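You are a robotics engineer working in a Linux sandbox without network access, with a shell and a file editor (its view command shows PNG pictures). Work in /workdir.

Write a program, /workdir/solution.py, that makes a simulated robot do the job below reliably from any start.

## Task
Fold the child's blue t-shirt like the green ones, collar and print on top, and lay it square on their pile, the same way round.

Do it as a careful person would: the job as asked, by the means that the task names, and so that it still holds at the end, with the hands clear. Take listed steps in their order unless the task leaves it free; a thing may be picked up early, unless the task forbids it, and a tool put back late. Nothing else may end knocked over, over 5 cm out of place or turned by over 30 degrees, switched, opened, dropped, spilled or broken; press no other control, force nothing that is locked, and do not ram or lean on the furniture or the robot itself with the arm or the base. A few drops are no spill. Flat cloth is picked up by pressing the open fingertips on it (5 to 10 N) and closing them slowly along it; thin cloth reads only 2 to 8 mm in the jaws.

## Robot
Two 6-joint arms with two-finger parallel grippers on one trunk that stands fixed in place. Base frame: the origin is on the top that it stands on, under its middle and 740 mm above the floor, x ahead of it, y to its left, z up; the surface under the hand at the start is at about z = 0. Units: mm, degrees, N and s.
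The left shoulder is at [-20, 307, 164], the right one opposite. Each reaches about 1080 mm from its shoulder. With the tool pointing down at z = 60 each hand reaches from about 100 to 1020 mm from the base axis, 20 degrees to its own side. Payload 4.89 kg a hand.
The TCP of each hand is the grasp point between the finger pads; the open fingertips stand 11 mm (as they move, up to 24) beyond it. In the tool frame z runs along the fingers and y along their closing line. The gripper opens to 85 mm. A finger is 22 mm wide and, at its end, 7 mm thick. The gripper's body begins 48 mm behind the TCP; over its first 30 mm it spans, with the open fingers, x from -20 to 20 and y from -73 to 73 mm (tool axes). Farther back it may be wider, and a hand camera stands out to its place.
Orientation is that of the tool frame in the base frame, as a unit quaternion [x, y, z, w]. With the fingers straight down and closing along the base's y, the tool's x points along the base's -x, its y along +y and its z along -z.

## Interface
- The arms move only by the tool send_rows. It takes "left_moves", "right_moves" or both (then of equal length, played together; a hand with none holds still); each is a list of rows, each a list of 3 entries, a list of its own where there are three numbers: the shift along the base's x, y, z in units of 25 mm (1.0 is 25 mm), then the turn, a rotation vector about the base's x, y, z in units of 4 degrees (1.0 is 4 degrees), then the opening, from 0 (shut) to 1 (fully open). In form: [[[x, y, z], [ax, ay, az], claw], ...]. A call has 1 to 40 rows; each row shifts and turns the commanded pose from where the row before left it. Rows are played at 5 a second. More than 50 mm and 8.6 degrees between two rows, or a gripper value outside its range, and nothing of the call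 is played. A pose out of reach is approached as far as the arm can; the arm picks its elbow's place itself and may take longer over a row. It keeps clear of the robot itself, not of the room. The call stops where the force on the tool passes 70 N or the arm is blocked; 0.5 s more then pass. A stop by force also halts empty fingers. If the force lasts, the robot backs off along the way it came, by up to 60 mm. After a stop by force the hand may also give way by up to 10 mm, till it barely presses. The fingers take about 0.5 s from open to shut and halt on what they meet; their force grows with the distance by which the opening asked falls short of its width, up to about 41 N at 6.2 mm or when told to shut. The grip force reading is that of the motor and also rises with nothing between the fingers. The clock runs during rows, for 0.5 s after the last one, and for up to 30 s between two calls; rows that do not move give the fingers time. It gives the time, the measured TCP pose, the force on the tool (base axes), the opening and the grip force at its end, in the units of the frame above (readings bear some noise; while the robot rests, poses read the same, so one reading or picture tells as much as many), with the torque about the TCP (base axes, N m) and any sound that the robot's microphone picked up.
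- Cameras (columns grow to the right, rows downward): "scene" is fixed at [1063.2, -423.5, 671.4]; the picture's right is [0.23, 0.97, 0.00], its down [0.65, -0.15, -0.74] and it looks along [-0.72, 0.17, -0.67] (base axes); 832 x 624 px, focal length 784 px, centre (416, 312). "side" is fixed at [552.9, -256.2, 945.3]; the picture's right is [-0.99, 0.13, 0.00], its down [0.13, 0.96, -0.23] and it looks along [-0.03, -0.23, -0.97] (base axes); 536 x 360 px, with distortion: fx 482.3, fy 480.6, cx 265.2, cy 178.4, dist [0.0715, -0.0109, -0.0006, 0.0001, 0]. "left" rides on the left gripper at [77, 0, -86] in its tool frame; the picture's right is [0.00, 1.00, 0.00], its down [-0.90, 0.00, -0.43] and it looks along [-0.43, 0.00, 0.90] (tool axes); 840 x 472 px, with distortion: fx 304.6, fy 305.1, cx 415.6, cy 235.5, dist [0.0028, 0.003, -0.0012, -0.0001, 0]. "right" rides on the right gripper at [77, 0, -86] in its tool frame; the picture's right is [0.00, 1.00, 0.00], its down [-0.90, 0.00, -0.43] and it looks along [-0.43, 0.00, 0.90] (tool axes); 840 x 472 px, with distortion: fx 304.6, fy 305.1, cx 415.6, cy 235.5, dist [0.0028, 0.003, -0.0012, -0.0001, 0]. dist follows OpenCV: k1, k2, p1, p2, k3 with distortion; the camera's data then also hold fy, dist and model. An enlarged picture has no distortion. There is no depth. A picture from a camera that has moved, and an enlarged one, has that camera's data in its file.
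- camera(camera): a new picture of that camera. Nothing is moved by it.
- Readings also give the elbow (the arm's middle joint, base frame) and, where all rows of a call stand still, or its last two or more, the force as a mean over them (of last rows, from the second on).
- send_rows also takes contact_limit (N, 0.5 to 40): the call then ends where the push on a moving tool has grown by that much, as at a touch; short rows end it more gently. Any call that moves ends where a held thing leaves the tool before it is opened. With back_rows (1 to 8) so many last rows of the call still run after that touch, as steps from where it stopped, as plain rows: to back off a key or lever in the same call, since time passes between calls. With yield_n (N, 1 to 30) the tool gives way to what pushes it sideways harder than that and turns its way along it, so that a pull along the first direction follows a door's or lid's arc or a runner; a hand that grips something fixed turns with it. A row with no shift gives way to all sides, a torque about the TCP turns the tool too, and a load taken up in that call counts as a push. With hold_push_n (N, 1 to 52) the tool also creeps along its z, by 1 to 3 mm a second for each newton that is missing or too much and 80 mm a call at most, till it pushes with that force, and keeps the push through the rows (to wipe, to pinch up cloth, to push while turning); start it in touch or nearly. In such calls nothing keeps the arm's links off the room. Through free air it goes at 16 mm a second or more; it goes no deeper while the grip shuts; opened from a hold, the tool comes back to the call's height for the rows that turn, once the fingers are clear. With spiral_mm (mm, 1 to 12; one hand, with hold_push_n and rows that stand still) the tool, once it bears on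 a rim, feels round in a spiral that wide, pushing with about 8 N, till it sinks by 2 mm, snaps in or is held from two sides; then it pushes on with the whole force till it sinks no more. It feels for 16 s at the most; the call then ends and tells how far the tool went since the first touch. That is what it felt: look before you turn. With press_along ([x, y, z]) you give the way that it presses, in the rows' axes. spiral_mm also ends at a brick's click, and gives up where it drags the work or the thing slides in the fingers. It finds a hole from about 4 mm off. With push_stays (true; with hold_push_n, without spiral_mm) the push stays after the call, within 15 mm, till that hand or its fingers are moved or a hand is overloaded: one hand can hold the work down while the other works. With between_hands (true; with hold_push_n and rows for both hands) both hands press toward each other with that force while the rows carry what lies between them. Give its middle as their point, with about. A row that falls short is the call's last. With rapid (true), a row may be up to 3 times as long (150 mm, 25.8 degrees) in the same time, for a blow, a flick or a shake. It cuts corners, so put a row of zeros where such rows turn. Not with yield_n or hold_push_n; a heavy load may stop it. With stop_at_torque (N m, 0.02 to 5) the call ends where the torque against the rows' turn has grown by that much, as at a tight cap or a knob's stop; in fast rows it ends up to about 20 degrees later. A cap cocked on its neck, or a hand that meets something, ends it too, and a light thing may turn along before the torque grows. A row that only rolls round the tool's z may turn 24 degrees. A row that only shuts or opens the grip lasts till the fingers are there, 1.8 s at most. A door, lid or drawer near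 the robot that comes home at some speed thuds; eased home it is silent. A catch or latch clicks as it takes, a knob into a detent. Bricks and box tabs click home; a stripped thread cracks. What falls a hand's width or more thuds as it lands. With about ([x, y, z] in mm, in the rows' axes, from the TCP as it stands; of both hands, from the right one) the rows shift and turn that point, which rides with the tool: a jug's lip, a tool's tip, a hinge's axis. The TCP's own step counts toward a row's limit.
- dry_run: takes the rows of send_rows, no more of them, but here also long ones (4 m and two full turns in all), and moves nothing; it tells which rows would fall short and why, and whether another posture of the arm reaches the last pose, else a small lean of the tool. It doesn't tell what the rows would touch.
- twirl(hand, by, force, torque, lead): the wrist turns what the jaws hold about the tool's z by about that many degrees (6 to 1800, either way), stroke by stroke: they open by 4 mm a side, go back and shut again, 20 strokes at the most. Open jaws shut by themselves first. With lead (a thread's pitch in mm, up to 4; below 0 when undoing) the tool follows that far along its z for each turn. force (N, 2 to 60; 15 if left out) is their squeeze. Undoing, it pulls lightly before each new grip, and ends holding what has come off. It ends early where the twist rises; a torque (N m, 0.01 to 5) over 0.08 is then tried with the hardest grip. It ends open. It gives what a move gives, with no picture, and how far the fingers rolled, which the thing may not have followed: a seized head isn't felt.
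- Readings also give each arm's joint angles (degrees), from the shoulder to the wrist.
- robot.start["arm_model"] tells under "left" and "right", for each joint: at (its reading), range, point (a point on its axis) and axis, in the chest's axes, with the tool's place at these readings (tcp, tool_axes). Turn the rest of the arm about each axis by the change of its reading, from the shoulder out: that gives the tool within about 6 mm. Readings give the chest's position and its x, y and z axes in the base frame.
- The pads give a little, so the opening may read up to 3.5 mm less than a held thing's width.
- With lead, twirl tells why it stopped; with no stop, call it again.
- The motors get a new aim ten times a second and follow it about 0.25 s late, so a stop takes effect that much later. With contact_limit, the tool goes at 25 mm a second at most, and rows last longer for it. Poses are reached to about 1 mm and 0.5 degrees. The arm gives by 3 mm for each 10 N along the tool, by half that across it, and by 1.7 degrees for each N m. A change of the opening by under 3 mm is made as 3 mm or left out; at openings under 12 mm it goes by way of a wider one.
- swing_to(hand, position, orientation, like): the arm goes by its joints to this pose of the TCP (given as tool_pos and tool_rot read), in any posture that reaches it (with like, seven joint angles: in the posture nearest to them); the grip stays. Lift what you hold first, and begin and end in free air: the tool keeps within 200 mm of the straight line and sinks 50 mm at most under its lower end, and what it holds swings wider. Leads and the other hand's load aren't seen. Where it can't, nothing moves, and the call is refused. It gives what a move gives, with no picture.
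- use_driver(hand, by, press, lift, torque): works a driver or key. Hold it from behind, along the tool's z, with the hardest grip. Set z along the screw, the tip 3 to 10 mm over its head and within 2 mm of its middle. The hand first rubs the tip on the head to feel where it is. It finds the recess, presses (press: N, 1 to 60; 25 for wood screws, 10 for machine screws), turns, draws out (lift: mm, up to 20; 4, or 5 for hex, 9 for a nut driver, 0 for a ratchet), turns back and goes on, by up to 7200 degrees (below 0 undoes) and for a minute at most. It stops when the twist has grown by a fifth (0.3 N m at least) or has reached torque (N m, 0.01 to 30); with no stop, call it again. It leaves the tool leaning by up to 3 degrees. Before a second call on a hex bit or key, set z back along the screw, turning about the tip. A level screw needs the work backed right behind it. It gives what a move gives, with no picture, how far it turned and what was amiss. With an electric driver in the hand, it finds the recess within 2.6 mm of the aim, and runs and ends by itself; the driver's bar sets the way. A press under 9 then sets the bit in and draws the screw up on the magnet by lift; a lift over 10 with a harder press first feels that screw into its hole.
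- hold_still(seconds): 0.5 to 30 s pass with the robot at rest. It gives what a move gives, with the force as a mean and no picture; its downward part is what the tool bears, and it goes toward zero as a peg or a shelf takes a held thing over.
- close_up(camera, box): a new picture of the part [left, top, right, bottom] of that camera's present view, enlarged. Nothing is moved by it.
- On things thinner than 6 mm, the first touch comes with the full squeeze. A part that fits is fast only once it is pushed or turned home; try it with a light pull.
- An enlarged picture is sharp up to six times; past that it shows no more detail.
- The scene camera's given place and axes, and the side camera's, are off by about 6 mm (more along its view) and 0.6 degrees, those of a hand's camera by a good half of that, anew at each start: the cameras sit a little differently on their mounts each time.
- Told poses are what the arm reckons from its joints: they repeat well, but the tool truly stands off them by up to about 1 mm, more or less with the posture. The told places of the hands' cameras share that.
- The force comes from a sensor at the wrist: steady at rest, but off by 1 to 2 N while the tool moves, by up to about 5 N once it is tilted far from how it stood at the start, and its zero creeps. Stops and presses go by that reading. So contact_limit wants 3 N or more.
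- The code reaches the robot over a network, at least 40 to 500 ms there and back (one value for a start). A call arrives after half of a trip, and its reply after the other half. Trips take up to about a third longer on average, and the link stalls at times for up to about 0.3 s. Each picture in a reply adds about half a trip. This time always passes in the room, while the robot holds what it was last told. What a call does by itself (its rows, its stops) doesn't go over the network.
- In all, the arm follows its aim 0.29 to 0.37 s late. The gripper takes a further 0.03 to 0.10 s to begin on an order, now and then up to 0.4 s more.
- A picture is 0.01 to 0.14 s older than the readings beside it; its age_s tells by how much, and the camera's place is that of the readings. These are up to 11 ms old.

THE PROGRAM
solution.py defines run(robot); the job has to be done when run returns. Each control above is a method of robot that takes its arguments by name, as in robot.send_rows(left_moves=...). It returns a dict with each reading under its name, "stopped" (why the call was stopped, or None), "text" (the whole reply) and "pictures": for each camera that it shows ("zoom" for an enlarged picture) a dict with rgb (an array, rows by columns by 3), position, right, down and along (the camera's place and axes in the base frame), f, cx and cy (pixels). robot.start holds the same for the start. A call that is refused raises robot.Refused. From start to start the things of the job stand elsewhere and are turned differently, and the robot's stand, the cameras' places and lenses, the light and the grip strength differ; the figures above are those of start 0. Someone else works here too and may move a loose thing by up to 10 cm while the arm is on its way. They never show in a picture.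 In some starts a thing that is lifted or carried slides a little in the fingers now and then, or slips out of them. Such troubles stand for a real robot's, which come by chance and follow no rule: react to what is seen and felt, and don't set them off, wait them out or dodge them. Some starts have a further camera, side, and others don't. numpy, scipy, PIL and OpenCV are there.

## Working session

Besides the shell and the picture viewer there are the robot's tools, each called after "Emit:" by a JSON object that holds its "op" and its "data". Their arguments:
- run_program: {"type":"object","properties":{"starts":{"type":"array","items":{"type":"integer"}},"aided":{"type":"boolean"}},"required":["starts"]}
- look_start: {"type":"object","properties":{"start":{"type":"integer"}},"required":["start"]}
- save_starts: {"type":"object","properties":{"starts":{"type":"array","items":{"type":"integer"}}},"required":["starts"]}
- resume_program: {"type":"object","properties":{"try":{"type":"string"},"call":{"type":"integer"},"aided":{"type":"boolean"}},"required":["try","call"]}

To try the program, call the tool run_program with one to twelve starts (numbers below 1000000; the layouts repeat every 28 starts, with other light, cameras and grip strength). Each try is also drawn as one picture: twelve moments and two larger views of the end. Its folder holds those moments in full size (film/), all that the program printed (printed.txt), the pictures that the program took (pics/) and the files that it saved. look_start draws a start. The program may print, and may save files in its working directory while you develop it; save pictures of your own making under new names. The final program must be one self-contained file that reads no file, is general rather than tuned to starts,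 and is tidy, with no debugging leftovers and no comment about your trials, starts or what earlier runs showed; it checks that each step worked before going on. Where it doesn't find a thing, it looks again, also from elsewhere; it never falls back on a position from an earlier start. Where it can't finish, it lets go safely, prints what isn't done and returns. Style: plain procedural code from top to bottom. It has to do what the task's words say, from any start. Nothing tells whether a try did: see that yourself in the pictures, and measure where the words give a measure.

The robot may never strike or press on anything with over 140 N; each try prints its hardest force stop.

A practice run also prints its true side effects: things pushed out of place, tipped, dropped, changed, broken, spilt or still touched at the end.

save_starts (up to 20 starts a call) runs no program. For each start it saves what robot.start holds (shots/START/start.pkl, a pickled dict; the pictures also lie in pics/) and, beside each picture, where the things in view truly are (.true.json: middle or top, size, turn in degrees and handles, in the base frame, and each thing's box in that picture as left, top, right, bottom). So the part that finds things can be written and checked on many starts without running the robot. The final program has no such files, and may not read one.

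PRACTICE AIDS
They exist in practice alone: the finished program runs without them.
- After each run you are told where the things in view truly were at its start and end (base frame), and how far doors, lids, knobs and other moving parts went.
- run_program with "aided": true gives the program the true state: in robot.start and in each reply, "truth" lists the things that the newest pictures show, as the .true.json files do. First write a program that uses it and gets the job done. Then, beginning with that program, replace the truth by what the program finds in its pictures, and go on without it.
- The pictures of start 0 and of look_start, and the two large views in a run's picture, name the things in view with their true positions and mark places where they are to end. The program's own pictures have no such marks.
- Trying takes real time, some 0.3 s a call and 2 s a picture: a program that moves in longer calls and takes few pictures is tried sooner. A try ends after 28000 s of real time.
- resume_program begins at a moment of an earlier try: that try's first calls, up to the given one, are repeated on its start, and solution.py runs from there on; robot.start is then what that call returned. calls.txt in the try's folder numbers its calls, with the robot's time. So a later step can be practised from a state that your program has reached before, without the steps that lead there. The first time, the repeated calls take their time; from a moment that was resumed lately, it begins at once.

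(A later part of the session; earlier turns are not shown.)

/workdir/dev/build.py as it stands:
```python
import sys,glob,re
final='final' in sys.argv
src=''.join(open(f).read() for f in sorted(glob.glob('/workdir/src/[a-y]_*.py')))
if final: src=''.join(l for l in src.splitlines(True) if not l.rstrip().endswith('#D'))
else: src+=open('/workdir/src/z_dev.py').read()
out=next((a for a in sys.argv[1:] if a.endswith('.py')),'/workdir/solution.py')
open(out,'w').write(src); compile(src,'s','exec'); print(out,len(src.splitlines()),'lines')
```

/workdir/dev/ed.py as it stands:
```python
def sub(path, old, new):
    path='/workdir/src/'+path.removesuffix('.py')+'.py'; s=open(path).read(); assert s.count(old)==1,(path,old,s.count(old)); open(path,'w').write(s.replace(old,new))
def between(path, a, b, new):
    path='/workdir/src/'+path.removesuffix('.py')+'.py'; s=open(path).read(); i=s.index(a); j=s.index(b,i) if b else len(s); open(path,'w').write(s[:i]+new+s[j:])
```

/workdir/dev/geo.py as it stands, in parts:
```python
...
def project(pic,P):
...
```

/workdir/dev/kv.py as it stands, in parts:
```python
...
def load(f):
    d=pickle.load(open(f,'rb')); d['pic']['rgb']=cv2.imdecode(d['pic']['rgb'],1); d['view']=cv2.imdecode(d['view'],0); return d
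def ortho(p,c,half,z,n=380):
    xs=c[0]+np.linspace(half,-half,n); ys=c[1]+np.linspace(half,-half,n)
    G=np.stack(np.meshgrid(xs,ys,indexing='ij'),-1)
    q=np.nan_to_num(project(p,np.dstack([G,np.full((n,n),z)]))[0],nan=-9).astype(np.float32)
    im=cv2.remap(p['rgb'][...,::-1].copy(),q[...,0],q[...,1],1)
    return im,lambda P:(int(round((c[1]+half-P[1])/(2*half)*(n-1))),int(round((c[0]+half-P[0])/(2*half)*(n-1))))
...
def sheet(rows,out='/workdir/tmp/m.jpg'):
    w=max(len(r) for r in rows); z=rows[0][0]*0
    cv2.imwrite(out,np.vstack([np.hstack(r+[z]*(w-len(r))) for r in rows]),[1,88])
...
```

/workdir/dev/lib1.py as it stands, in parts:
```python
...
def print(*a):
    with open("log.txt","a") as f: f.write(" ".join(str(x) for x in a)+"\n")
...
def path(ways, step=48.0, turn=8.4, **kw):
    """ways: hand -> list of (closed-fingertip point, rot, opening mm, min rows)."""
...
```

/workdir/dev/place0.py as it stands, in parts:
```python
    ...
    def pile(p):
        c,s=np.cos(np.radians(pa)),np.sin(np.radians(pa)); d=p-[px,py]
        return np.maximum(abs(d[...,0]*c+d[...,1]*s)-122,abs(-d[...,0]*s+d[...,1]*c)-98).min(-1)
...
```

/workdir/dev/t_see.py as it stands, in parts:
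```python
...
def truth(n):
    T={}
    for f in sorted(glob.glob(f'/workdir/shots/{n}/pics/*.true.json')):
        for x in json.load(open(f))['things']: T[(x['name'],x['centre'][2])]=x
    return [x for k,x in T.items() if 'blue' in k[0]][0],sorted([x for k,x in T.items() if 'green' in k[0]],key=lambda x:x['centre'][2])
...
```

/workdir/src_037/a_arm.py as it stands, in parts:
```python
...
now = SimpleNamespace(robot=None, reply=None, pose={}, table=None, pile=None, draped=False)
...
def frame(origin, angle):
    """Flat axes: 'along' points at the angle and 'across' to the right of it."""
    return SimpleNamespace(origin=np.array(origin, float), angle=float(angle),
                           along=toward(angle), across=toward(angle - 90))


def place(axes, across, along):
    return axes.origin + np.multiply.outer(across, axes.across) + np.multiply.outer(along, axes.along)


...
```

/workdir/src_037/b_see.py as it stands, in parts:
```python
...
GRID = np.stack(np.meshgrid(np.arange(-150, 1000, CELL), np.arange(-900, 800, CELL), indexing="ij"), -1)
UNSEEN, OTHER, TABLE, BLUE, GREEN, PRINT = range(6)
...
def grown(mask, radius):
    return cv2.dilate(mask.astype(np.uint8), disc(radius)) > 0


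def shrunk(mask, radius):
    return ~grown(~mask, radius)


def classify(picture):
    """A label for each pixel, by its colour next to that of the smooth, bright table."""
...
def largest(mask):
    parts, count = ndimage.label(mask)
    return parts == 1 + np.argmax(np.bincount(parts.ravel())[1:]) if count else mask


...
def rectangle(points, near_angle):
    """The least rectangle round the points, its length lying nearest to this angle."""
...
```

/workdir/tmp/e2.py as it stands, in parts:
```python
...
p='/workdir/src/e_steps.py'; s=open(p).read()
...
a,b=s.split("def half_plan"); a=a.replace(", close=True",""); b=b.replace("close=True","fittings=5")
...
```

```bash
cd /workdir; python - <<'E'
import sys; sys.path.insert(0,'dev')
from ed import sub
sub('c_shape',"return (body.length > 402 and np.min(shoulders) > 376 - 6 * now.draped","return (body.length > 409 - 7 * now.draped and np.min(shoulders) > 376 - 6 * now.draped")
sub('e_steps',"now.pile.width / 2 + 3 - 9 * now.draped","now.pile.width / 2 + 1 - 7 * now.draped")
E
diff -r src src_037; cat src/z_dev.py; cat dev/fin.py; cat dev/ends.py; ls runs | tail -5; ls runs/037*1290* | head -30; ls runs/037*1290*/pics | tail
```

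```text
diff -r src/c_shape.py src_037/c_shape.py
105c105
<     return (body.length > 409 - 7 * now.draped and np.min(shoulders) > 376 - 6 * now.draped
---
>     return (body.length > 402 and np.min(shoulders) > 376 - 6 * now.draped
diff -r src/e_steps.py src_037/e_steps.py
139c139
<                                  (along > 235, now.pile.width / 2 + 1 - 7 * now.draped)):
---
>                                  (along > 235, now.pile.width / 2 + 3 - 9 * now.draped)):


def _f(x):
    if isinstance(x, (list, tuple)): return "(" + " ".join(_f(v) for v in x) + ")"
    if isinstance(x, np.ndarray): return _f(x.tolist())
    if isinstance(x, (float, np.floating)): return "%.0f" % x if abs(x) > 9.5 else "%.1f" % x
    return str(x)
def note(*a):
    with open("log.txt", "a") as f: f.write(" ".join(_f(x) for x in a) + "\n")
COLS = np.array([(0,0,0),(70,70,70),(200,200,200),(220,120,40),(40,160,40),(60,220,255)], np.uint8)
def keep(picture, hand, height, view):
    import pickle, sys
    k = now.__dict__.setdefault("k", 0); now.k += 1
    fr = sys._getframe(2); names = []
    while fr and len(names) < 6: names.append(fr.f_code.co_name); fr = fr.f_back
    tag = names[0] if names[0] in ("survey", "still_there", "felt_pivot") else next((n for n in names if n not in ("view_from", "look", "look_at_shirt")), "x")
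    pic = dict(picture); pic["rgb"] = cv2.imencode(".jpg", picture["rgb"], [1, 96])[1]
    pickle.dump(dict(pic=pic, hand=hand, pose=dict(now.pose), pile=now.pile, table=now.table, draped=now.draped, view=cv2.imencode(".png", view)[1],
                     height=float(np.min(height))), open("k_%03d_%s.pkl" % (k, tag), "wb"))
    note("  pic", k, tag, hand)
class logged:
    def __init__(s, robot): s.r = robot; s.start = robot.start; s.Refused = robot.Refused; s.n = 0
    def send_rows(s, **kw):
        import time; t = time.time(); r = s.r.send_rows(**kw); s.n += 1
        note("  #%d t=%.1f real %.0f" % (s.n, r["time"], time.time() - t), *[(h[0], r[h + "_tool_pos"], "w%.1f" % r[h + "_width"], "F", r[h + "_ft_force"], "off%.0f" % np.linalg.norm(read_pose(h, 0)[:3] - now.pose[h][:3])) for h in HANDS if h + "_moves" in kw], (r["stopped"] or "")[:110])
        return r
    def camera(s, **kw):
        r = s.r.camera(**kw); s.n += 1
        for th in r.get("truth", []):
            if "blue" in th["name"]: note("   T", th["own_corners"] + [th["neck"]], "%.2f" % th["lies_open"], th["top_z"])
        return r
    def __getattr__(s, name): s.n += 1; return getattr(s.r, name)
"""fin.py RUN: the last truth in the pile's frame"""
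import sys; sys.path.insert(0,'/workdir/dev')
from kv import *
import re
run=sys.argv[1]
for d in sorted(glob.glob(f'/workdir/runs/{run}_start*')):
    L=open(d+'/log.txt').read().split('\n'); num=lambda l:[float(x) for x in re.findall(r'-?\d+\.?\d*',l)]
    pile=[num(l) for l in L if l.startswith('pile (')][-1]; ax=frame(pile[:2],pile[2]); s=int(d.split('start')[-1])
    i=max([k for k,l in enumerate(L) if l.startswith('packet')],default=None)
    if i is None: print(s,'no packet'); continue
    plan=next(l for l in L[i:] if l.startswith('plan')); hands=[l for l in L[i:] if re.match(r'  #.*w[1-9]\.\d',l)][0].count('off')
    out='%d L%d %dh %s pk %s'%(s,s%28,hands,plan.split()[1],[int(v) for v in num(L[i])[3:5]])
    T=[num(l) for l in L[i:] if l.startswith('   T')]
    if T:
        t=T[-1]; P=np.array(t[:15]).reshape(5,3); a,b=measure(ax,P[:,:2])
        out+=' hem %s neck %s open %.2f top %d'%([(int(a[k]),int(b[k]),int(P[k,2])) for k in (0,1)],(int(a[4]),int(b[4])),t[15],t[16])
    out+=' pulls %d'%(sum(l.startswith('pulls') for l in L)-1)+' '+next((l[16:] for l in L if l.startswith('beyond the')),'')
    print(out)
"""ends.py RUN starts: views on the pile"""
import sys; sys.path.insert(0,'/workdir/dev')
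from kv import *
run=sys.argv[1]; t=[]; n=380
starts=[x for x in sys.argv[2:] if x[0]!='-'] or [d.split('start')[-1] for d in sorted(glob.glob(f'/workdir/runs/{run}_start*'))]
for s in starts:
    fs=sorted(glob.glob(f'/workdir/runs/{run}_start{s}/k_*look_on_pile.pkl'))
    for f in (fs if '-a' in sys.argv else fs[-1:]):
        k=load(f); b=k['pile']; p=k['pic']
        u=np.linspace(-150,150,n); G=place(b,*np.meshgrid(u,-u))
        q=np.nan_to_num(project(p,np.dstack([G,np.full((n,n),54)]))[0],nan=-9).astype(np.float32)
        im=cv2.remap(p['rgb'][...,::-1].copy(),q[...,0],q[...,1],cv2.INTER_CUBIC)
        im=np.clip(im*(190/np.percentile(im,85)),0,255).astype(np.uint8)
        for e,c in((0,(255,0,255)),(15,(0,255,255))):
            w,l=(189/2+e)*n/300,(229/2+e)*n/300; cv2.rectangle(im,(int(n/2-w),int(n/2-l)),(int(n/2+w),int(n/2+l)),c,1)
        cv2.putText(im,s+' '+f.split('k_')[1][:3],(5,18),0,.6,(0,0,255),2); t.append(im)
sheet([t[i:i+5] for i in range(0,len(t),5)])
037_start1307
037_start1311
037_start1312
037_start1313
037_start1317
calls.txt
film
film.png
k_000_survey.pkl
k_001_survey.pkl
k_002_survey.pkl
k_003_survey.pkl
k_004_look_at_pile.pkl
k_005_look_at_pile.pkl
k_006_look_at_pile.pkl
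k_007_spread_shirt.pkl
k_008_still_there.pkl
k_009_still_there.pkl
k_010_spread_shirt.pkl
k_011_still_there.pkl
k_012_still_there.pkl
k_013_spread_shirt.pkl
k_014_still_there.pkl
k_015_still_there.pkl
k_016_fold_side.pkl
k_017_still_there.pkl
k_018_still_there.pkl
k_019_fold_side.pkl
k_020_still_there.pkl
k_021_still_there.pkl
k_022_fold_in_half.pkl
k_023_still_there.pkl
k_024_still_there.pkl
k_025_glance.pkl
k_026_glance.pkl
128_left.json
128_left.png
129_right.json
129_right.png
138_left.json
138_left.png
139_right.json
139_right.png
145_left.json
145_left.png
```

```bash
cd /workdir; export OMP_NUM_THREADS=1 OPENBLAS_NUM_THREADS=1; cp -r src src_038; python dev/build.py /workdir/dev/sol.py; python dev/build.py final; grep -nE "note\(|keep\(|logged|#D" solution.py; awk 'length>120' solution.py | wc -l; python -m pyflakes solution.py 2>&1 | head; (cd dev; timeout 400 python mock2.py 0 5 2>&1 | tail -8)
```

```text
/workdir/dev/sol.py 1365 lines
/workdir/solution.py 1313 lines
0
python3.13: No module named pyflakes
0 st 7 site ((284 212) -75 0 175) T155 cpu64 pics26 op [0, 16, 13, 18, 17, 17, 48, 99] tr [-6, 13, 46, 33, 17, 17, 99, 48] plans [11, 12, 14, 14, 14, 8, -33, 2] hands [2, 2, 2, 2] op1 [('r', 0, 10), ('l', 8, 10)]
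5 st 6 site ((100 35) 0.0 1 175) T142 cpu9 pics28 op [44, 14, 13, 12, 11, 5, 99, 99] tr [45, 77, 52, 17, 22, 14, 5, 99] plans [17, 14, 13, 12, 12, 14] hands [2, 2, 2, 2] op1 [('l', 0, 10), ('r', 0, 10)]
```

Emit:
{"op": "run_program", "data": {"starts": [2000,2001,2002,2003,2004,2005,2006,2007,2008,2009,2010,2011], "aided": false}}

```text
start 2000: the program ran to its end; ended at 223 s after 105 calls; force stops 0; side effects: none; picture: runs/038_start2000/film.png
truly, at the start (base frame, mm): blue t-shirt middle [270.0, 259.0, 21.0], its own corners (two of the hem, then the upper outer ends) [[275.0, 218.0, 3.0], [299.0, 213.0, 2.0], [357.0, 301.0, 1.0], [219.0, 131.0, 2.0]], the middle of its top edge [223.0, 244.0, 1.0], 28% lying open; folded green t-shirt middle [406.0, 36.0, 31.0], turned 119.0 degrees; folded green t-shirt middle [400.0, 29.0, 10.0], turned 116.0 degrees
truly, at the end (base frame, mm): blue t-shirt middle [407.0, 39.0, 58.0], its own corners (two of the hem, then the upper outer ends) [[346.0, -19.0, 51.0], [323.0, 76.0, 47.0], [386.0, -22.0, 63.0], [350.0, 59.0, 63.0]], the middle of its top edge [307.0, -17.0, 40.0], 28% lying open

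start 2001: the program ran to its end; ended at 257 s after 95 calls; force stops 0; side effects: none; picture: runs/038_start2001/film.png
truly, at the start (base frame, mm): blue t-shirt middle [562.0, -375.0, 21.0], its own corners (two of the hem, then the upper outer ends) [[526.0, -397.0, 3.0], [532.0, -420.0, 2.0], [635.0, -438.0, 1.0], [425.0, -381.0, 2.0]], the middle of its top edge [529.0, -339.0, 1.0], 29% lying open; folded green t-shirt middle [351.0, -552.0, 31.0], turned 47.0 degrees; folded green t-shirt middle [340.0, -548.0, 10.0], turned 45.0 degrees
truly, at the end (base frame, mm): blue t-shirt middle [364.0, -565.0, 58.0], its own corners (two of the hem, then the upper outer ends) [[232.0, -565.0, 47.0], [337.0, -491.0, 49.0], [307.0, -569.0, 67.0], [364.0, -518.0, 62.0]], the middle of its top edge [285.0, -481.0, 43.0], 27% lying open; folded green t-shirt middle [352.0, -553.0, 31.0], turned 47.0 degrees; folded green t-shirt middle [342.0, -549.0, 10.0], turned 44.0 degrees

start 2002: the program ran to its end; ended at 280 s after 91 calls; force stops 0; side effects: none; picture: runs/038_start2002/film.png
truly, at the start (base frame, mm): blue t-shirt middle [698.0, -389.0, 21.0], its own corners (two of the hem, then the upper outer ends) [[671.0, -421.0, 3.0], [684.0, -442.0, 2.0], [788.0, -425.0, 1.0], [570.0, -439.0, 2.0]], the middle of its top edge [655.0, -365.0, 1.0], 28% lying open; folded green t-shirt middle [415.0, -653.0, 31.0], turned 48.0 degrees; folded green t-shirt middle [403.0, -649.0, 10.0], turned 46.0 degrees
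truly, at the end (base frame, mm): blue t-shirt middle [434.0, -669.0, 57.0], its own corners (two of the hem, then the upper outer ends) [[313.0, -675.0, 49.0], [395.0, -586.0, 48.0], [397.0, -691.0, 68.0], [439.0, -616.0, 52.0]], the middle of its top edge [339.0, -595.0, 43.0], 27% lying open; folded green t-shirt middle [415.0, -653.0, 31.0], turned 48.0 degrees; folded green t-shirt middle [403.0, -649.0, 10.0], turned 46.0 degrees

start 2003: the program ran to its end; ended at 421 s after 141 calls; force stops 0; side effects: none; picture: runs/038_start2003/film.png
truly, at the start (base frame, mm): blue t-shirt middle [218.0, 187.0, 21.0], its own corners (two of the hem, then the upper outer ends) [[237.0, 150.0, 3.0], [261.0, 153.0, 2.0], [287.0, 254.0, 1.0], [212.0, 49.0, 2.0]], the middle of its top edge [179.0, 157.0, 1.0], 29% lying open; folded green t-shirt middle [366.0, -17.0, 31.0], turned 162.0 degrees; folded green t-shirt middle [365.0, -25.0, 10.0], turned 159.0 degrees
truly, at the end (base frame, mm): blue t-shirt middle [383.0, -7.0, 54.0], its own corners (two of the hem, then the upper outer ends) [[456.0, -54.0, 25.0], [322.0, 2.0, 51.0], [345.0, -144.0, 40.0], [359.0, -35.0, 43.0]], the middle of its top edge [392.0, -140.0, 43.0], 33% lying open
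Not done: the shirt does not lie square on the pile.

start 2004: the program ran to its end; ended at 260 s after 92 calls; force stops 0; side effects: none; picture: runs/038_start2004/film.png
truly, at the start (base frame, mm): blue t-shirt middle [264.0, 314.0, 21.0], its own corners (two of the hem, then the upper outer ends) [[306.0, 313.0, 3.0], [314.0, 336.0, 2.0], [237.0, 406.0, 1.0], [383.0, 244.0, 2.0]], the middle of its top edge [273.0, 265.0, 1.0], 28% lying open; folded green t-shirt middle [517.0, 275.0, 31.0], turned 166.0 degrees; folded green t-shirt middle [517.0, 265.0, 10.0], turned 164.0 degrees
truly, at the end (base frame, mm): blue t-shirt middle [526.0, 285.0, 55.0], its own corners (two of the hem, then the upper outer ends) [[567.0, 208.0, 43.0], [487.0, 225.0, 48.0], [542.0, 217.0, 64.0], [486.0, 256.0, 51.0]], the middle of its top edge [500.0, 166.0, 43.0], 31% lying open; folded green t-shirt middle [517.0, 275.0, 31.0], turned 166.0 degrees; folded green t-shirt middle [517.0, 265.0, 10.0], turned 164.0 degrees

start 2005: the program ran to its end; ended at 264 s after 89 calls; force stops 0; side effects: none; picture: runs/038_start2005/film.png
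truly, at the start (base frame, mm): blue t-shirt middle [595.0, -317.0, 21.0], its own corners (two of the hem, then the upper outer ends) [[553.0, -320.0, 3.0], [547.0, -344.0, 2.0], [631.0, -407.0, 1.0], [470.0, -260.0, 2.0]], the middle of its top edge [582.0, -270.0, 1.0], 29% lying open; folded green t-shirt middle [403.0, -508.0, 31.0], turned 59.0 degrees; folded green t-shirt middle [387.0, -510.0, 10.0], turned 57.0 degrees
truly, at the end (base frame, mm): blue t-shirt middle [425.0, -523.0, 58.0], its own corners (two of the hem, then the upper outer ends) [[323.0, -509.0, 46.0], [358.0, -456.0, 46.0], [372.0, -550.0, 69.0], [424.0, -467.0, 55.0]], the middle of its top edge [328.0, -458.0, 43.0], 25% lying open; folded green t-shirt middle [403.0, -508.0, 31.0], turned 59.0 degrees; folded green t-shirt middle [387.0, -510.0, 10.0], turned 57.0 degrees

start 2006: the program ran to its end; ended at 243 s after 103 calls; force stops 0; side effects: none; picture: runs/038_start2006/film.png
truly, at the start (base frame, mm): blue t-shirt middle [253.0, 250.0, 21.0], its own corners (two of the hem, then the upper outer ends) [[282.0, 220.0, 3.0], [304.0, 230.0, 2.0], [300.0, 335.0, 1.0], [287.0, 117.0, 2.0]], the middle of its top edge [225.0, 210.0, 1.0], 29% lying open; folded green t-shirt middle [510.0, 3.0, 31.0], turned 147.0 degrees; folded green t-shirt middle [512.0, -13.0, 10.0], turned 145.0 degrees
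truly, at the end (base frame, mm): blue t-shirt middle [512.0, 11.0, 56.0], its own corners (two of the hem, then the upper outer ends) [[464.0, -71.0, 47.0], [456.0, -44.0, 51.0], [514.0, -40.0, 68.0], [437.0, 29.0, 55.0]], the middle of its top edge [472.0, -97.0, 43.0], 26% lying open

start 2007: the program ran to its end; ended at 376 s after 165 calls; force stops 0; side effects: none; picture: runs/038_start2007/film.png
truly, at the start (base frame, mm): blue t-shirt middle [523.0, -207.0, 21.0], its own corners (two of the hem, then the upper outer ends) [[494.0, -237.0, 3.0], [505.0, -258.0, 2.0], [610.0, -250.0, 1.0], [391.0, -246.0, 2.0]], the middle of its top edge [482.0, -180.0, 1.0], 28% lying open; folded green t-shirt middle [300.0, -518.0, 31.0], turned 47.0 degrees; folded green t-shirt middle [290.0, -514.0, 10.0], turned 44.0 degrees
truly, at the end (base frame, mm): blue t-shirt middle [314.0, -534.0, 56.0], its own corners (two of the hem, then the upper outer ends) [[183.0, -555.0, 26.0], [272.0, -451.0, 49.0], [334.0, -483.0, 51.0], [259.0, -562.0, 46.0]], the middle of its top edge [244.0, -441.0, 43.0], 27% lying open; folded green t-shirt middle [300.0, -518.0, 31.0], turned 47.0 degrees; folded green t-shirt middle [290.0, -514.0, 10.0], turned 44.0 degrees

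start 2008: the program ran to its end; ended at 263 s after 96 calls; force stops 0; side effects: none; picture: runs/038_start2008/film.png
truly, at the start (base frame, mm): blue t-shirt middle [258.0, 261.0, 21.0], its own corners (two of the hem, then the upper outer ends) [[279.0, 225.0, 3.0], [303.0, 230.0, 2.0], [322.0, 333.0, 1.0], [262.0, 123.0, 2.0]], the middle of its top edge [221.0, 228.0, 1.0], 28% lying open; folded green t-shirt middle [471.0, -18.0, 31.0], turned 140.0 degrees; folded green t-shirt middle [468.0, -32.0, 10.0], turned 137.0 degrees
truly, at the end (base frame, mm): blue t-shirt middle [483.0, -10.0, 57.0], its own corners (two of the hem, then the upper outer ends) [[454.0, -130.0, 49.0], [403.0, -53.0, 49.0], [480.0, -78.0, 64.0], [419.0, -3.0, 67.0]], the middle of its top edge [409.0, -90.0, 43.0], 27% lying open

start 2009: the program ran to its end; ended at 219 s after 105 calls; force stops 0; side effects: none; picture: runs/038_start2009/film.png
truly, at the start (base frame, mm): blue t-shirt middle [231.0, 211.0, 21.0], its own corners (two of the hem, then the upper outer ends) [[260.0, 181.0, 3.0], [282.0, 191.0, 2.0], [278.0, 296.0, 1.0], [266.0, 78.0, 2.0]], the middle of its top edge [203.0, 171.0, 1.0], 28% lying open; folded green t-shirt middle [405.0, 30.0, 31.0], turned 127.0 degrees; folded green t-shirt middle [395.0, 26.0, 10.0], turned 125.0 degrees
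truly, at the end (base frame, mm): blue t-shirt middle [413.0, 36.0, 56.0], its own corners (two of the hem, then the upper outer ends) [[373.0, -55.0, 46.0], [331.0, 31.0, 53.0], [400.0, -17.0, 59.0], [377.0, 45.0, 58.0]], the middle of its top edge [322.0, -38.0, 43.0], 29% lying open

start 2010: the program ran to its end; ended at 266 s after 116 calls; force stops 0; side effects: none; picture: runs/038_start2010/film.png
truly, at the start (base frame, mm): blue t-shirt middle [287.0, 251.0, 21.0], its own corners (two of the hem, then the upper outer ends) [[316.0, 222.0, 3.0], [338.0, 232.0, 2.0], [331.0, 337.0, 1.0], [325.0, 119.0, 2.0]], the middle of its top edge [259.0, 210.0, 1.0], 28% lying open; folded green t-shirt middle [512.0, -29.0, 31.0], turned 135.0 degrees; folded green t-shirt middle [507.0, -39.0, 10.0], turned 133.0 degrees
truly, at the end (base frame, mm): blue t-shirt middle [517.0, -29.0, 57.0], its own corners (two of the hem, then the upper outer ends) [[486.0, -126.0, 64.0], [434.0, -70.0, 59.0], [515.0, -23.0, 56.0], [518.0, -82.0, 51.0]], the middle of its top edge [439.0, -111.0, 43.0], 27% lying open

start 2011: the program ran to its end; ended at 256 s after 97 calls; force stops 0; side effects: none; picture: runs/038_start2011/film.png
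truly, at the start (base frame, mm): blue t-shirt middle [203.0, 181.0, 21.0], its own corners (two of the hem, then the upper outer ends) [[226.0, 146.0, 3.0], [250.0, 153.0, 2.0], [262.0, 257.0, 1.0], [216.0, 44.0, 2.0]], the middle of its top edge [169.0, 145.0, 1.0], 28% lying open; folded green t-shirt middle [451.0, -49.0, 31.0], turned 143.0 degrees; folded green t-shirt middle [450.0, -64.0, 10.0], turned 140.0 degrees
truly, at the end (base frame, mm): blue t-shirt middle [452.0, -48.0, 57.0], its own corners (two of the hem, then the upper outer ends) [[439.0, -170.0, 46.0], [362.0, -93.0, 54.0], [453.0, -124.0, 62.0], [380.0, -50.0, 61.0]], the middle of its top edge [384.0, -132.0, 43.0], 27% lying open
```

```bash
cd /workdir; export OMP_NUM_THREADS=1 OPENBLAS_NUM_THREADS=1; ls runs/038_start2003/ runs/038_start2003/film; cat runs/038_start2003/pics/$(ls runs/038_start2003/pics | grep json | tail -1); head -30 runs/038_start2003/calls.txt | cut -c1-200; cat dev/kv.py; sed -n 1,30p dev/t_see.py
```

```text
runs/038_start2003/:
calls.txt
film
film.png
pics
printed.txt
solution.py

runs/038_start2003/film:
00_0s.png
01_22s.png
02_49s.png
03_69s.png
04_86s.png
05_105s.png
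06_142s.png
07_178s.png
08_219s.png
09_265s.png
10_371s.png
11_421s.png
{"position": [410.4, -12.1, 511.9], "right": [-0.0019, 1.0, 0.0008], "down": [1.0, 0.0019, 0.0059], "along": [0.0059, 0.0009, -1.0], "f": 304.6, "cx": 415.6, "cy": 235.5, "fy": 305.1, "dist": [0.0028, 0.003, -0.0012, -0.0001, 0], "model": "radial", "age_s": 0.102}1 3.5 s send_rows
2 3.8 s camera
3 4.4 s camera
4 6.5 s send_rows
5 6.7 s camera
6 7.3 s camera
7 10.9 s send_rows
8 11.2 s camera
9 15.0 s send_rows
10 15.3 s camera
11 22.0 s send_rows
12 22.3 s dry_run
13 24.1 s send_rows
14 24.4 s camera
15 25.0 s camera
16 26.8 s send_rows
17 28.3 s send_rows
18 30.0 s send_rows
19 36.5 s send_rows
20 42.1 s send_rows
21 45.5 s send_rows
22 49.4 s send_rows
23 51.3 s send_rows
24 55.0 s send_rows
25 55.3 s camera
26 62.5 s send_rows
27 62.8 s camera
28 63.5 s camera
29 65.4 s send_rows
30 66.9 s send_rows
"""kv.py RUN [starts...] [-a] [-r k1,k2]: contact sheet of ortho views kept by the program"""
import sys; sys.path.insert(0,'/workdir/dev')
from t_see import *
def load(f):
    d=pickle.load(open(f,'rb')); d['pic']['rgb']=cv2.imdecode(d['pic']['rgb'],1); d['view']=cv2.imdecode(d['view'],0); return d
def ortho(p,c,half,z,n=380):
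    xs=c[0]+np.linspace(half,-half,n); ys=c[1]+np.linspace(half,-half,n)
    G=np.stack(np.meshgrid(xs,ys,indexing='ij'),-1)
    q=np.nan_to_num(project(p,np.dstack([G,np.full((n,n),z)]))[0],nan=-9).astype(np.float32)
    im=cv2.remap(p['rgb'][...,::-1].copy(),q[...,0],q[...,1],1)
    return im,lambda P:(int(round((c[1]+half-P[1])/(2*half)*(n-1))),int(round((c[0]+half-P[0])/(2*half)*(n-1))))
def tile(f,n=380):
    d=load(f); now.table=d['table']; now.pile=d['pile']
    m=garment(d['view'],GREEN if f.endswith('look_at_pile.pkl') else BLUE)
    P=GRID[m] if m.any() else d['pic']['position'][None,:2]
    c=(P.min(0)+P.max(0))/2; half=max(190,np.ptp(P,axis=0).max()/2+45)
    im,to=ortho(d['pic'],c,half,d['height'],n)
    for cn in cv2.findContours(m.astype(np.uint8),0,1)[0]:
        for q in cn[::4,0]: cv2.circle(im,to(GRID[q[1],q[0]]),0,(0,0,255),-1)
    if d['pile'] is not None: b=d['pile']; cv2.polylines(im,[np.array([to(place(b,a*b.width/2,e*b.length/2)) for a,e in((1,1),(1,-1),(-1,-1),(-1,1))])],True,(255,0,255),1)
    cv2.putText(im,f.split('start')[-1].replace('/k_',' ')[:-4][:26]+' %d,%d'%tuple(c),(3,13),0,.42,(0,0,0),3);cv2.putText(im,f.split('start')[-1].replace('/k_',' ')[:-4][:26]+' %d,%d'%tuple(c),(3,13),0,.42,(0,255,255),1)
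    return im
def sheet(rows,out='/workdir/tmp/m.jpg'):
    w=max(len(r) for r in rows); z=rows[0][0]*0
    cv2.imwrite(out,np.vstack([np.hstack(r+[z]*(w-len(r))) for r in rows]),[1,88])
if __name__=='__main__':
    a=sys.argv[1:]; run=a[0]; starts=[x for x in a[1:] if x[0]!='-']
    dirs=[f'/workdir/runs/{run}_start{s}' for s in starts] or sorted(glob.glob(f'/workdir/runs/{run}_start*'))
    n=int(next((x[2:] for x in a if x[:2]=='-n'),270)); W=1900//n; rows=[]
    for d in dirs:
        fs=sorted(glob.glob(d+'/k_*.pkl'))
        fs=[f for f in fs if 'survey' not in f and ('-a' in a or not any(t in f for t in('still_there','look_at_pile','felt_pivot')))]
        for x in a:
            if x[:2]=='-l': fs=fs[-int(x[2:]):]
        t=[tile(f,n) for f in fs]
        rows+=[t[i:i+W] for i in range(0,len(t),W)]
    sheet(rows)
import sys,glob,pickle,json,os,time; sys.path.insert(0,'/workdir/dev')
from sol import *
import sol,geo
sol.note=lambda *a: print(' ',*[sol._f(x) for x in a])
def vw(p,h):
    lab=classify(p); px=np.nan_to_num(project(p,np.dstack([GRID,np.broadcast_to(h,GRID.shape[:2])]))[0],nan=-9).astype(np.float32)
    return cv2.remap(lab,px[...,0],px[...,1],0)
def seen_of(v,c=BLUE):
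    m=garment(v,c); return SimpleNamespace(view=v,mask=m,points=GRID[m],print=GRID[m&(v==PRINT)])
def px(p): return (int((798-p[1])/2),int((998-p[0])/2))
def img(v,m=None):
    im=sol.COLS[v]
    if m is not None: im[grown(m,1)&~m]=(0,0,255)
    return np.ascontiguousarray(im[::-1,::-1])
def box(im,b,c=(255,0,255)): cv2.polylines(im,[np.array([px(place(b,a*b.width/2,d*b.length/2)) for a,d in((1,1),(1,-1),(-1,-1),(-1,1))])],True,c,1)
def truth(n):
    T={}
    for f in sorted(glob.glob(f'/workdir/shots/{n}/pics/*.true.json')):
        for x in json.load(open(f))['things']: T[(x['name'],x['centre'][2])]=x
    return [x for k,x in T.items() if 'blue' in k[0]][0],sorted([x for k,x in T.items() if 'green' in k[0]],key=lambda x:x['centre'][2])
if __name__=='__main__':
  ims=[]; L={}
  for n in (2,5,6,7,9,12,14,15,16,18,20,21,23,25,27):
    fs=sorted(glob.glob(f'runs/00[67]_start{n}/pics/00[2356]_[lr]*.png')); pics=[geo.load(f) for f in fs]
    v=np.zeros(GRID.shape[:2],np.uint8)
    for p in pics: v=merged(v,vw(p,0.))
    t=time.time(); now.table=fit_table(v); t=time.time()-t
    b,g=truth(n)
    near=lambda c:min(pics,key=lambda p:np.linalg.norm(p['position'][:2]-c[:2]-np.array([60,0])))
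    s=seen_of(vw(near(np.array(g[0]['centre'] if g else (130,-215))),34.),GREEN)
```

View /workdir/runs/038_start2003/film.png

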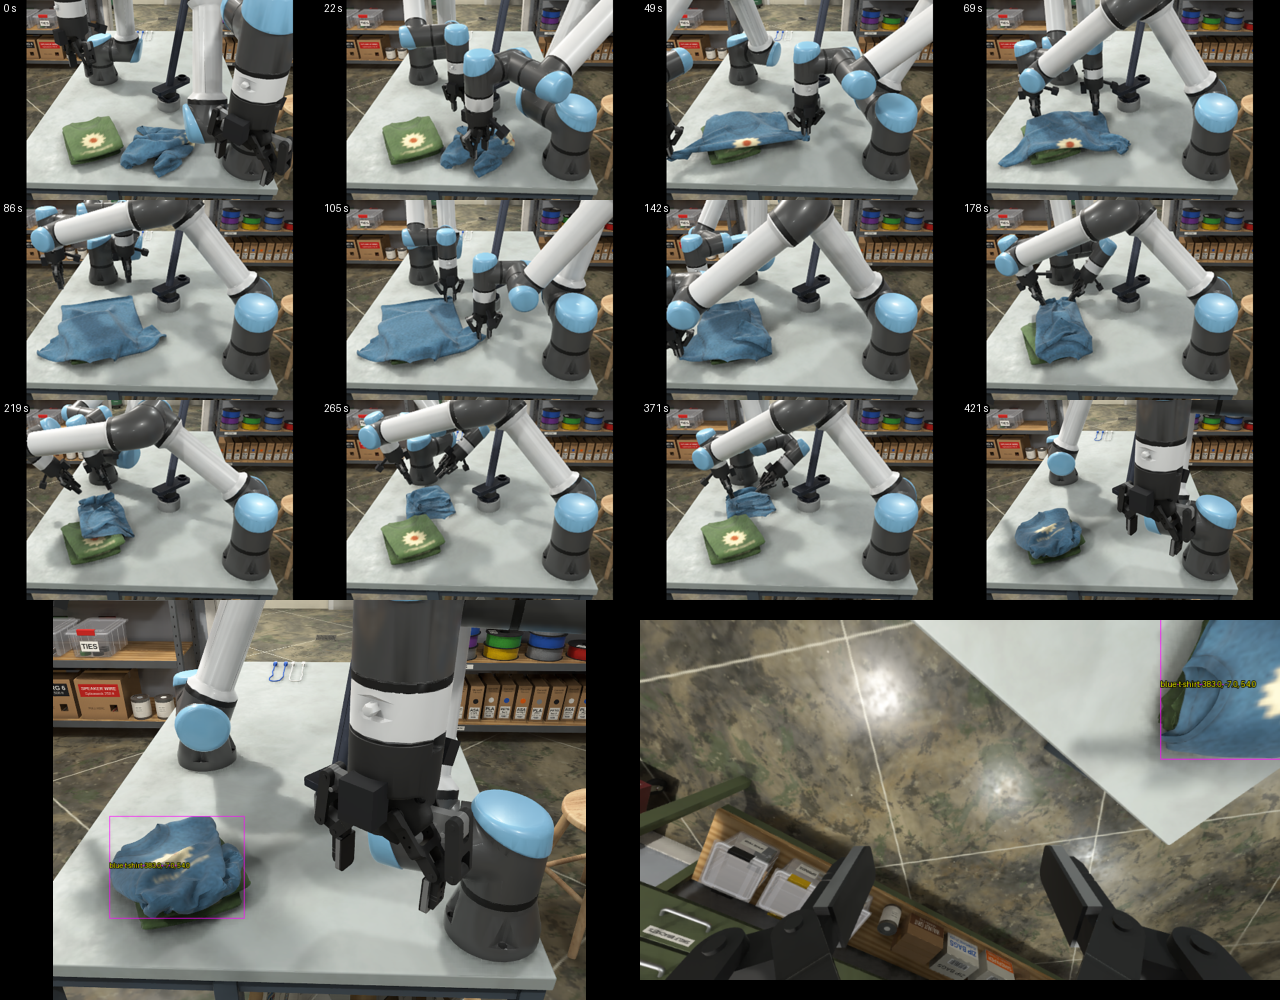

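```bash
cd /workdir; export OMP_NUM_THREADS=1 OPENBLAS_NUM_THREADS=1; cat dev/geo.py | head -30; cat > dev/fe.py <<'E'
"""fe.py RUN [starts] [-nSIZE]: last view on the pile of final-build runs, rectified on the true pile"""
import sys; sys.path.insert(0,'/workdir/dev')
from kv import *
def pile_true(s):
    if s%28==2: return frame((119,-213),145)
    g=truth(s%28)[1][-1]; return frame(g['centre'][:2],g.get('turn',g.get('turn_deg',g.get('yaw_deg',0)))+90)
def pics(d): return sorted(glob.glob(d+'/pics/*_left.png')+glob.glob(d+'/pics/*_right.png'))
if __name__=='__main__':
  run=sys.argv[1]; t=[]; n=int(next((x[2:] for x in sys.argv if x[:2]=='-n'),470))
  starts=[x for x in sys.argv[2:] if x[0]!='-'] or [d.split('start')[-1] for d in sorted(glob.glob(f'/workdir/runs/{run}_start*'))]
  for s in starts:
    d=f'/workdir/runs/{run}_start{s}'; b=pile_true(int(s)); f=pics(d)[-1]; p=geo.load(f)
    u=np.linspace(-150,150,n); G=place(b,*np.meshgrid(u,-u))
    q=np.nan_to_num(project(p,np.dstack([G,np.full((n,n),54)]))[0],nan=-9).astype(np.float32)
    im=cv2.remap(p['rgb'][...,::-1].copy(),q[...,0],q[...,1],cv2.INTER_CUBIC)
    lab=cv2.remap(classify(p),q[...,0],q[...,1],0); m=largest(ndimage.binary_fill_holes(shrunk(grown((lab==BLUE)|(lab==PRINT),3),3)))
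    X,Y=np.meshgrid(u,-u); xs,ys=X[m],Y[m]
    print(s,'L%d'%(int(s)%28),'x %.0f..%.0f y %.0f..%.0f'%(xs.min(),xs.max(),ys.min(),ys.max()),'beyond',np.round([-xs.min()-94.5,xs.max()-94.5,-ys.min()-114.5,ys.max()-114.5]).astype(int),'size %.0f x %.0f'%(np.ptp(xs),np.ptp(ys)))
    im=np.clip(im*(190/np.percentile(im,85)),0,255).astype(np.uint8)
    for e,c in((0,(255,0,255)),(15,(0,255,255))):
        w,l=(189/2+e)*n/300,(229/2+e)*n/300; cv2.rectangle(im,(int(n/2-w),int(n/2-l)),(int(n/2+w),int(n/2+l)),c,1)
    cv2.putText(im,'%s L%d'%(s,int(s)%28),(5,18),0,.6,(0,0,255),2); t.append(im)
  W=1900//n; sheet([t[i:i+W] for i in range(0,len(t),W)])
E
python - <<'E'
import sys; sys.path.insert(0,'dev')
from t_see import *
print(truth(15)[1])
E
```

```text
import numpy as np,cv2
def project(pic,P):
    d=np.asarray(P,float)-pic['position']
    z=d@pic['along']; zz=np.where(z>1,z,np.nan)
    x=(d@pic['right'])/zz; y=(d@pic['down'])/zz
    if 'dist' in pic:
        k1,k2,p1,p2,k3=pic['dist']; r2=x*x+y*y
        g=1+k1*r2+k2*r2*r2+k3*r2**3
        x,y=np.where(r2<3.2,x*g+2*p1*x*y+p2*(r2+2*x*x),np.nan),y*g+p1*(r2+2*y*y)+2*p2*x*y
    return np.stack([pic['cx']+pic['f']*x,pic['cy']+pic.get('fy',pic['f'])*y],-1)
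def ortho(pic,x0,x1,y0,y1,res,z=0):
    # rows: x decreasing (far at top), cols: y decreasing (left at left)
    xs=np.arange(x1,x0,-res); ys=np.arange(y1,y0,-res)
    X,Y=np.meshgrid(xs,ys,indexing='ij')
    uv=np.nan_to_num(project(pic,np.stack([X,Y,np.full_like(X,z)],-1).astype(float)),nan=-10).astype(np.float32)
    h,w=pic['rgb'].shape[:2]
    ok=(uv[...,0]>0)&(uv[...,0]<w-1)&(uv[...,1]>0)&(uv[...,1]<h-1)
    return cv2.remap(pic['rgb'],uv[...,0],uv[...,1],cv2.INTER_LINEAR),ok
import json
def load(png):
    p=json.load(open(png[:-4]+'.json'))
    for k in('position','right','down','along','dist'):
        if k in p: p[k]=np.array(p[k],float)
    p['rgb']=cv2.imread(png)[:,:,::-1].copy()
    return p
def gridded(pic,x0,x1,y0,y1,res,z=0,pts=(),step=50):
    im,ok=ortho(pic,x0,x1,y0,y1,res,z); im=im[:,:,::-1].copy()
    px=lambda x,y:(int(round((y1-y)/res)),int(round((x1-x)/res)))
    ov=im.copy()
    for x in range(int(np.ceil(x0/step))*step,int(x1)+1,step):
[{'name': 'folded green t-shirt', 'centre': [365.0, -25.0, 10.0], 'size': [189.0, 229.0, 21.0], 'yaw': 159.0, 'tilt': 0, 'foot_top_z': [-2.0, 22.0], 'box': [350, 162, 403, 242]}, {'name': 'folded green t-shirt', 'centre': [366.0, -17.0, 31.0], 'size': [189.0, 229.0, 21.0], 'yaw': 162.0, 'tilt': 0, 'foot_top_z': [21.0, 42.0], 'box': [317, 157, 404, 243]}]
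```

```bash
cd /workdir; awk '{printf "%s:%s:%s  ", $1,$2,substr($4,1,3)}' runs/038_start2003/calls.txt; echo; ls runs/038_start2003/pics | grep png | tr '\n' ' '
```

```text
1:3.5:sen  2:3.8:cam  3:4.4:cam  4:6.5:sen  5:6.7:cam  6:7.3:cam  7:10.9:sen  8:11.2:cam  9:15.0:sen  10:15.3:cam  11:22.0:sen  12:22.3:dry  13:24.1:sen  14:24.4:cam  15:25.0:cam  16:26.8:sen  17:28.3:sen  18:30.0:sen  19:36.5:sen  20:42.1:sen  21:45.5:sen  22:49.4:sen  23:51.3:sen  24:55.0:sen  25:55.3:cam  26:62.5:sen  27:62.8:cam  28:63.5:cam  29:65.4:sen  30:66.9:sen  31:68.5:sen  32:74.8:sen  33:77.8:sen  34:80.3:sen  35:84.3:sen  36:86.4:sen  37:92.5:sen  38:92.8:cam  39:99.2:sen  40:99.5:dry  41:101.2:sen  42:101.5:cam  43:102.1:cam  44:104.0:sen  45:105.5:sen  46:111.8:sen  47:116.3:sen  48:118.2:sen  49:123.4:sen  50:123.8:cam  51:129.3:sen  52:129.6:dry  53:131.4:sen  54:131.6:cam  55:132.3:cam  56:134.3:sen  57:135.8:sen  58:142.1:sen  59:146.5:sen  60:148.4:sen  61:152.2:sen  62:152.5:cam  63:167.3:sen  64:167.6:cam  65:168.2:cam  66:170.1:sen  67:171.5:sen  68:178.4:sen  69:181.8:sen  70:182.1:cam  71:182.7:cam  72:184.2:sen  73:184.5:cam  74:185.1:cam  75:189.9:sen  76:195.1:sen  77:198.4:sen  78:204.0:sen  79:204.3:cam  80:219.3:sen  81:219.5:cam  82:220.2:cam  83:222.6:sen  84:224.1:sen  85:225.8:sen  86:232.5:sen  87:235.8:sen  88:236.2:cam  89:236.8:cam  90:240.9:sen  91:242.4:sen  92:250.0:sen  93:250.3:cam  94:265.4:sen  95:265.7:dry  96:267.4:sen  97:267.7:cam  98:268.3:cam  99:270.2:sen  100:271.7:sen  101:273.3:sen  102:275.4:sen  103:282.2:sen  104:285.0:sen  105:291.9:sen  106:292.2:cam  107:326.6:sen  108:328.2:sen  109:329.4:sen  110:330.4:sen  111:331.5:sen  112:332.6:sen  113:337.6:sen  114:337.9:cam  115:352.4:sen  116:352.6:dry  117:354.4:sen  118:354.7:cam  119:355.3:cam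  120:357.1:sen  121:358.6:sen  122:360.3:sen  123:371.4:sen  124:379.1:sen  125:379.3:cam  126:379.9:cam  127:385.5:sen  128:387.4:sen  129:395.0:sen  130:395.3:cam  131:400.4:sen  132:400.7:cam  133:402.5:sen  134:404.0:sen  135:405.6:sen  136:407.5:sen  137:409.6:sen  138:411.5:sen  139:416.5:sen  140:416.8:cam  141:420.8:sen  
000_left.png 000_right.png 000_scene.png 000_side.png 002_left.png 003_right.png 006_left.png 007_right.png 009_right.png 012_left.png 017_left.png 018_right.png 033_left.png 036_right.png 037_left.png 052_right.png 057_right.png 058_left.png 068_right.png 073_right.png 074_left.png 083_right.png 086_left.png 087_right.png 093_left.png 094_right.png 096_left.png 097_right.png 104_right.png 107_left.png 108_right.png 115_left.png 116_right.png 121_right.png 126_left.png 127_right.png 136_right.png 145_right.png 150_left.png 151_right.png 158_left.png 159_right.png 164_right.png 166_left.png 175_right.png 
```

```bash
cd /workdir; export OMP_NUM_THREADS=1 OPENBLAS_NUM_THREADS=1; sed -i "s/g.get('turn',g.get('turn_deg',g.get('yaw_deg',0)))/g['yaw']/" dev/fe.py; python dev/fe.py 038; cp tmp/m.jpg tmp/e038.jpg
cat > dev/fv.py <<'E'
"""fv.py RUN START [-nSIZE] [from:to]: all hand pictures of a final-build run, rectified"""
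import sys; sys.path.insert(0,'/workdir/dev')
from fe import *
run,s=sys.argv[1:3]; n=int(next((x[2:] for x in sys.argv if x[:2]=='-n'),315))
lo,hi=map(int,next((x for x in sys.argv if ':' in x),'12:999').split(':'))
t=[]; b=pile_true(int(s)); b.width,b.length=189,229
for f in pics(f'/workdir/runs/{run}_start{s}'):
    k=int(os.path.basename(f)[:3]); p=geo.load(f)
    if not lo<=k<=hi or (p['position'][2]<300 and '-a' not in sys.argv): continue
    v=vw(p,10.); m=largest(grown(shrunk(v==BLUE,1),2)); P=GRID[m] if m.any() else p['position'][None,:2]
    c=(P.min(0)+P.max(0))/2; half=max(170,np.ptp(P,axis=0).max()/2+35)
    im,to=ortho(p,c,half,12,n)
    im=np.clip(im*(190/max(np.percentile(im,85),60)),0,255).astype(np.uint8)
    cv2.polylines(im,[np.array([to(place(b,a*b.width/2,e*b.length/2)) for a,e in((1,1),(1,-1),(-1,-1),(-1,1))])],True,(255,0,255),1)
    cv2.putText(im,os.path.basename(f)[:5]+' %d,%d h%d'%(*c,half),(3,15),0,.5,(0,0,255),2); t.append(im)
W=1900//n; sheet([t[i:i+W] for i in range(0,len(t),W)])
E
python dev/fv.py 038 2003 -n470 33:999
```

```text
2000 L12 x -92..97 y -106..127 beyond [-3  2 -9 12] size 189 x 233
2001 L13 x -103..98 y -118..107 beyond [ 8  4  4 -7] size 201 x 225
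2002 L14 x -104..92 y -130..106 beyond [ 9 -2 16 -9] size 196 x 236
2003 L15 x -119..98 y -140..136 beyond [24  3 25 21] size 216 x 276
2004 L16 x -113..92 y -121..121 beyond [18 -2  7  7] size 205 x 242
2005 L17 x -96..89 y -125..99 beyond [  1  -5  11 -15] size 185 x 225
2006 L18 x -87..95 y -112..112 beyond [-7  0 -3 -3] size 182 x 223
2007 L19 x -105..90 y -121..101 beyond [ 11  -5   7 -14] size 195 x 222
2008 L20 x -96..98 y -123..108 beyond [ 1  4  9 -6] size 194 x 232
2009 L21 x -94..102 y -115..116 beyond [0 8 1 2] size 196 x 232
2010 L22 x -103..90 y -108..118 beyond [ 8 -5 -7  4] size 193 x 226
2011 L23 x -92..104 y -105..117 beyond [-2  9 -9  2] size 196 x 222
```

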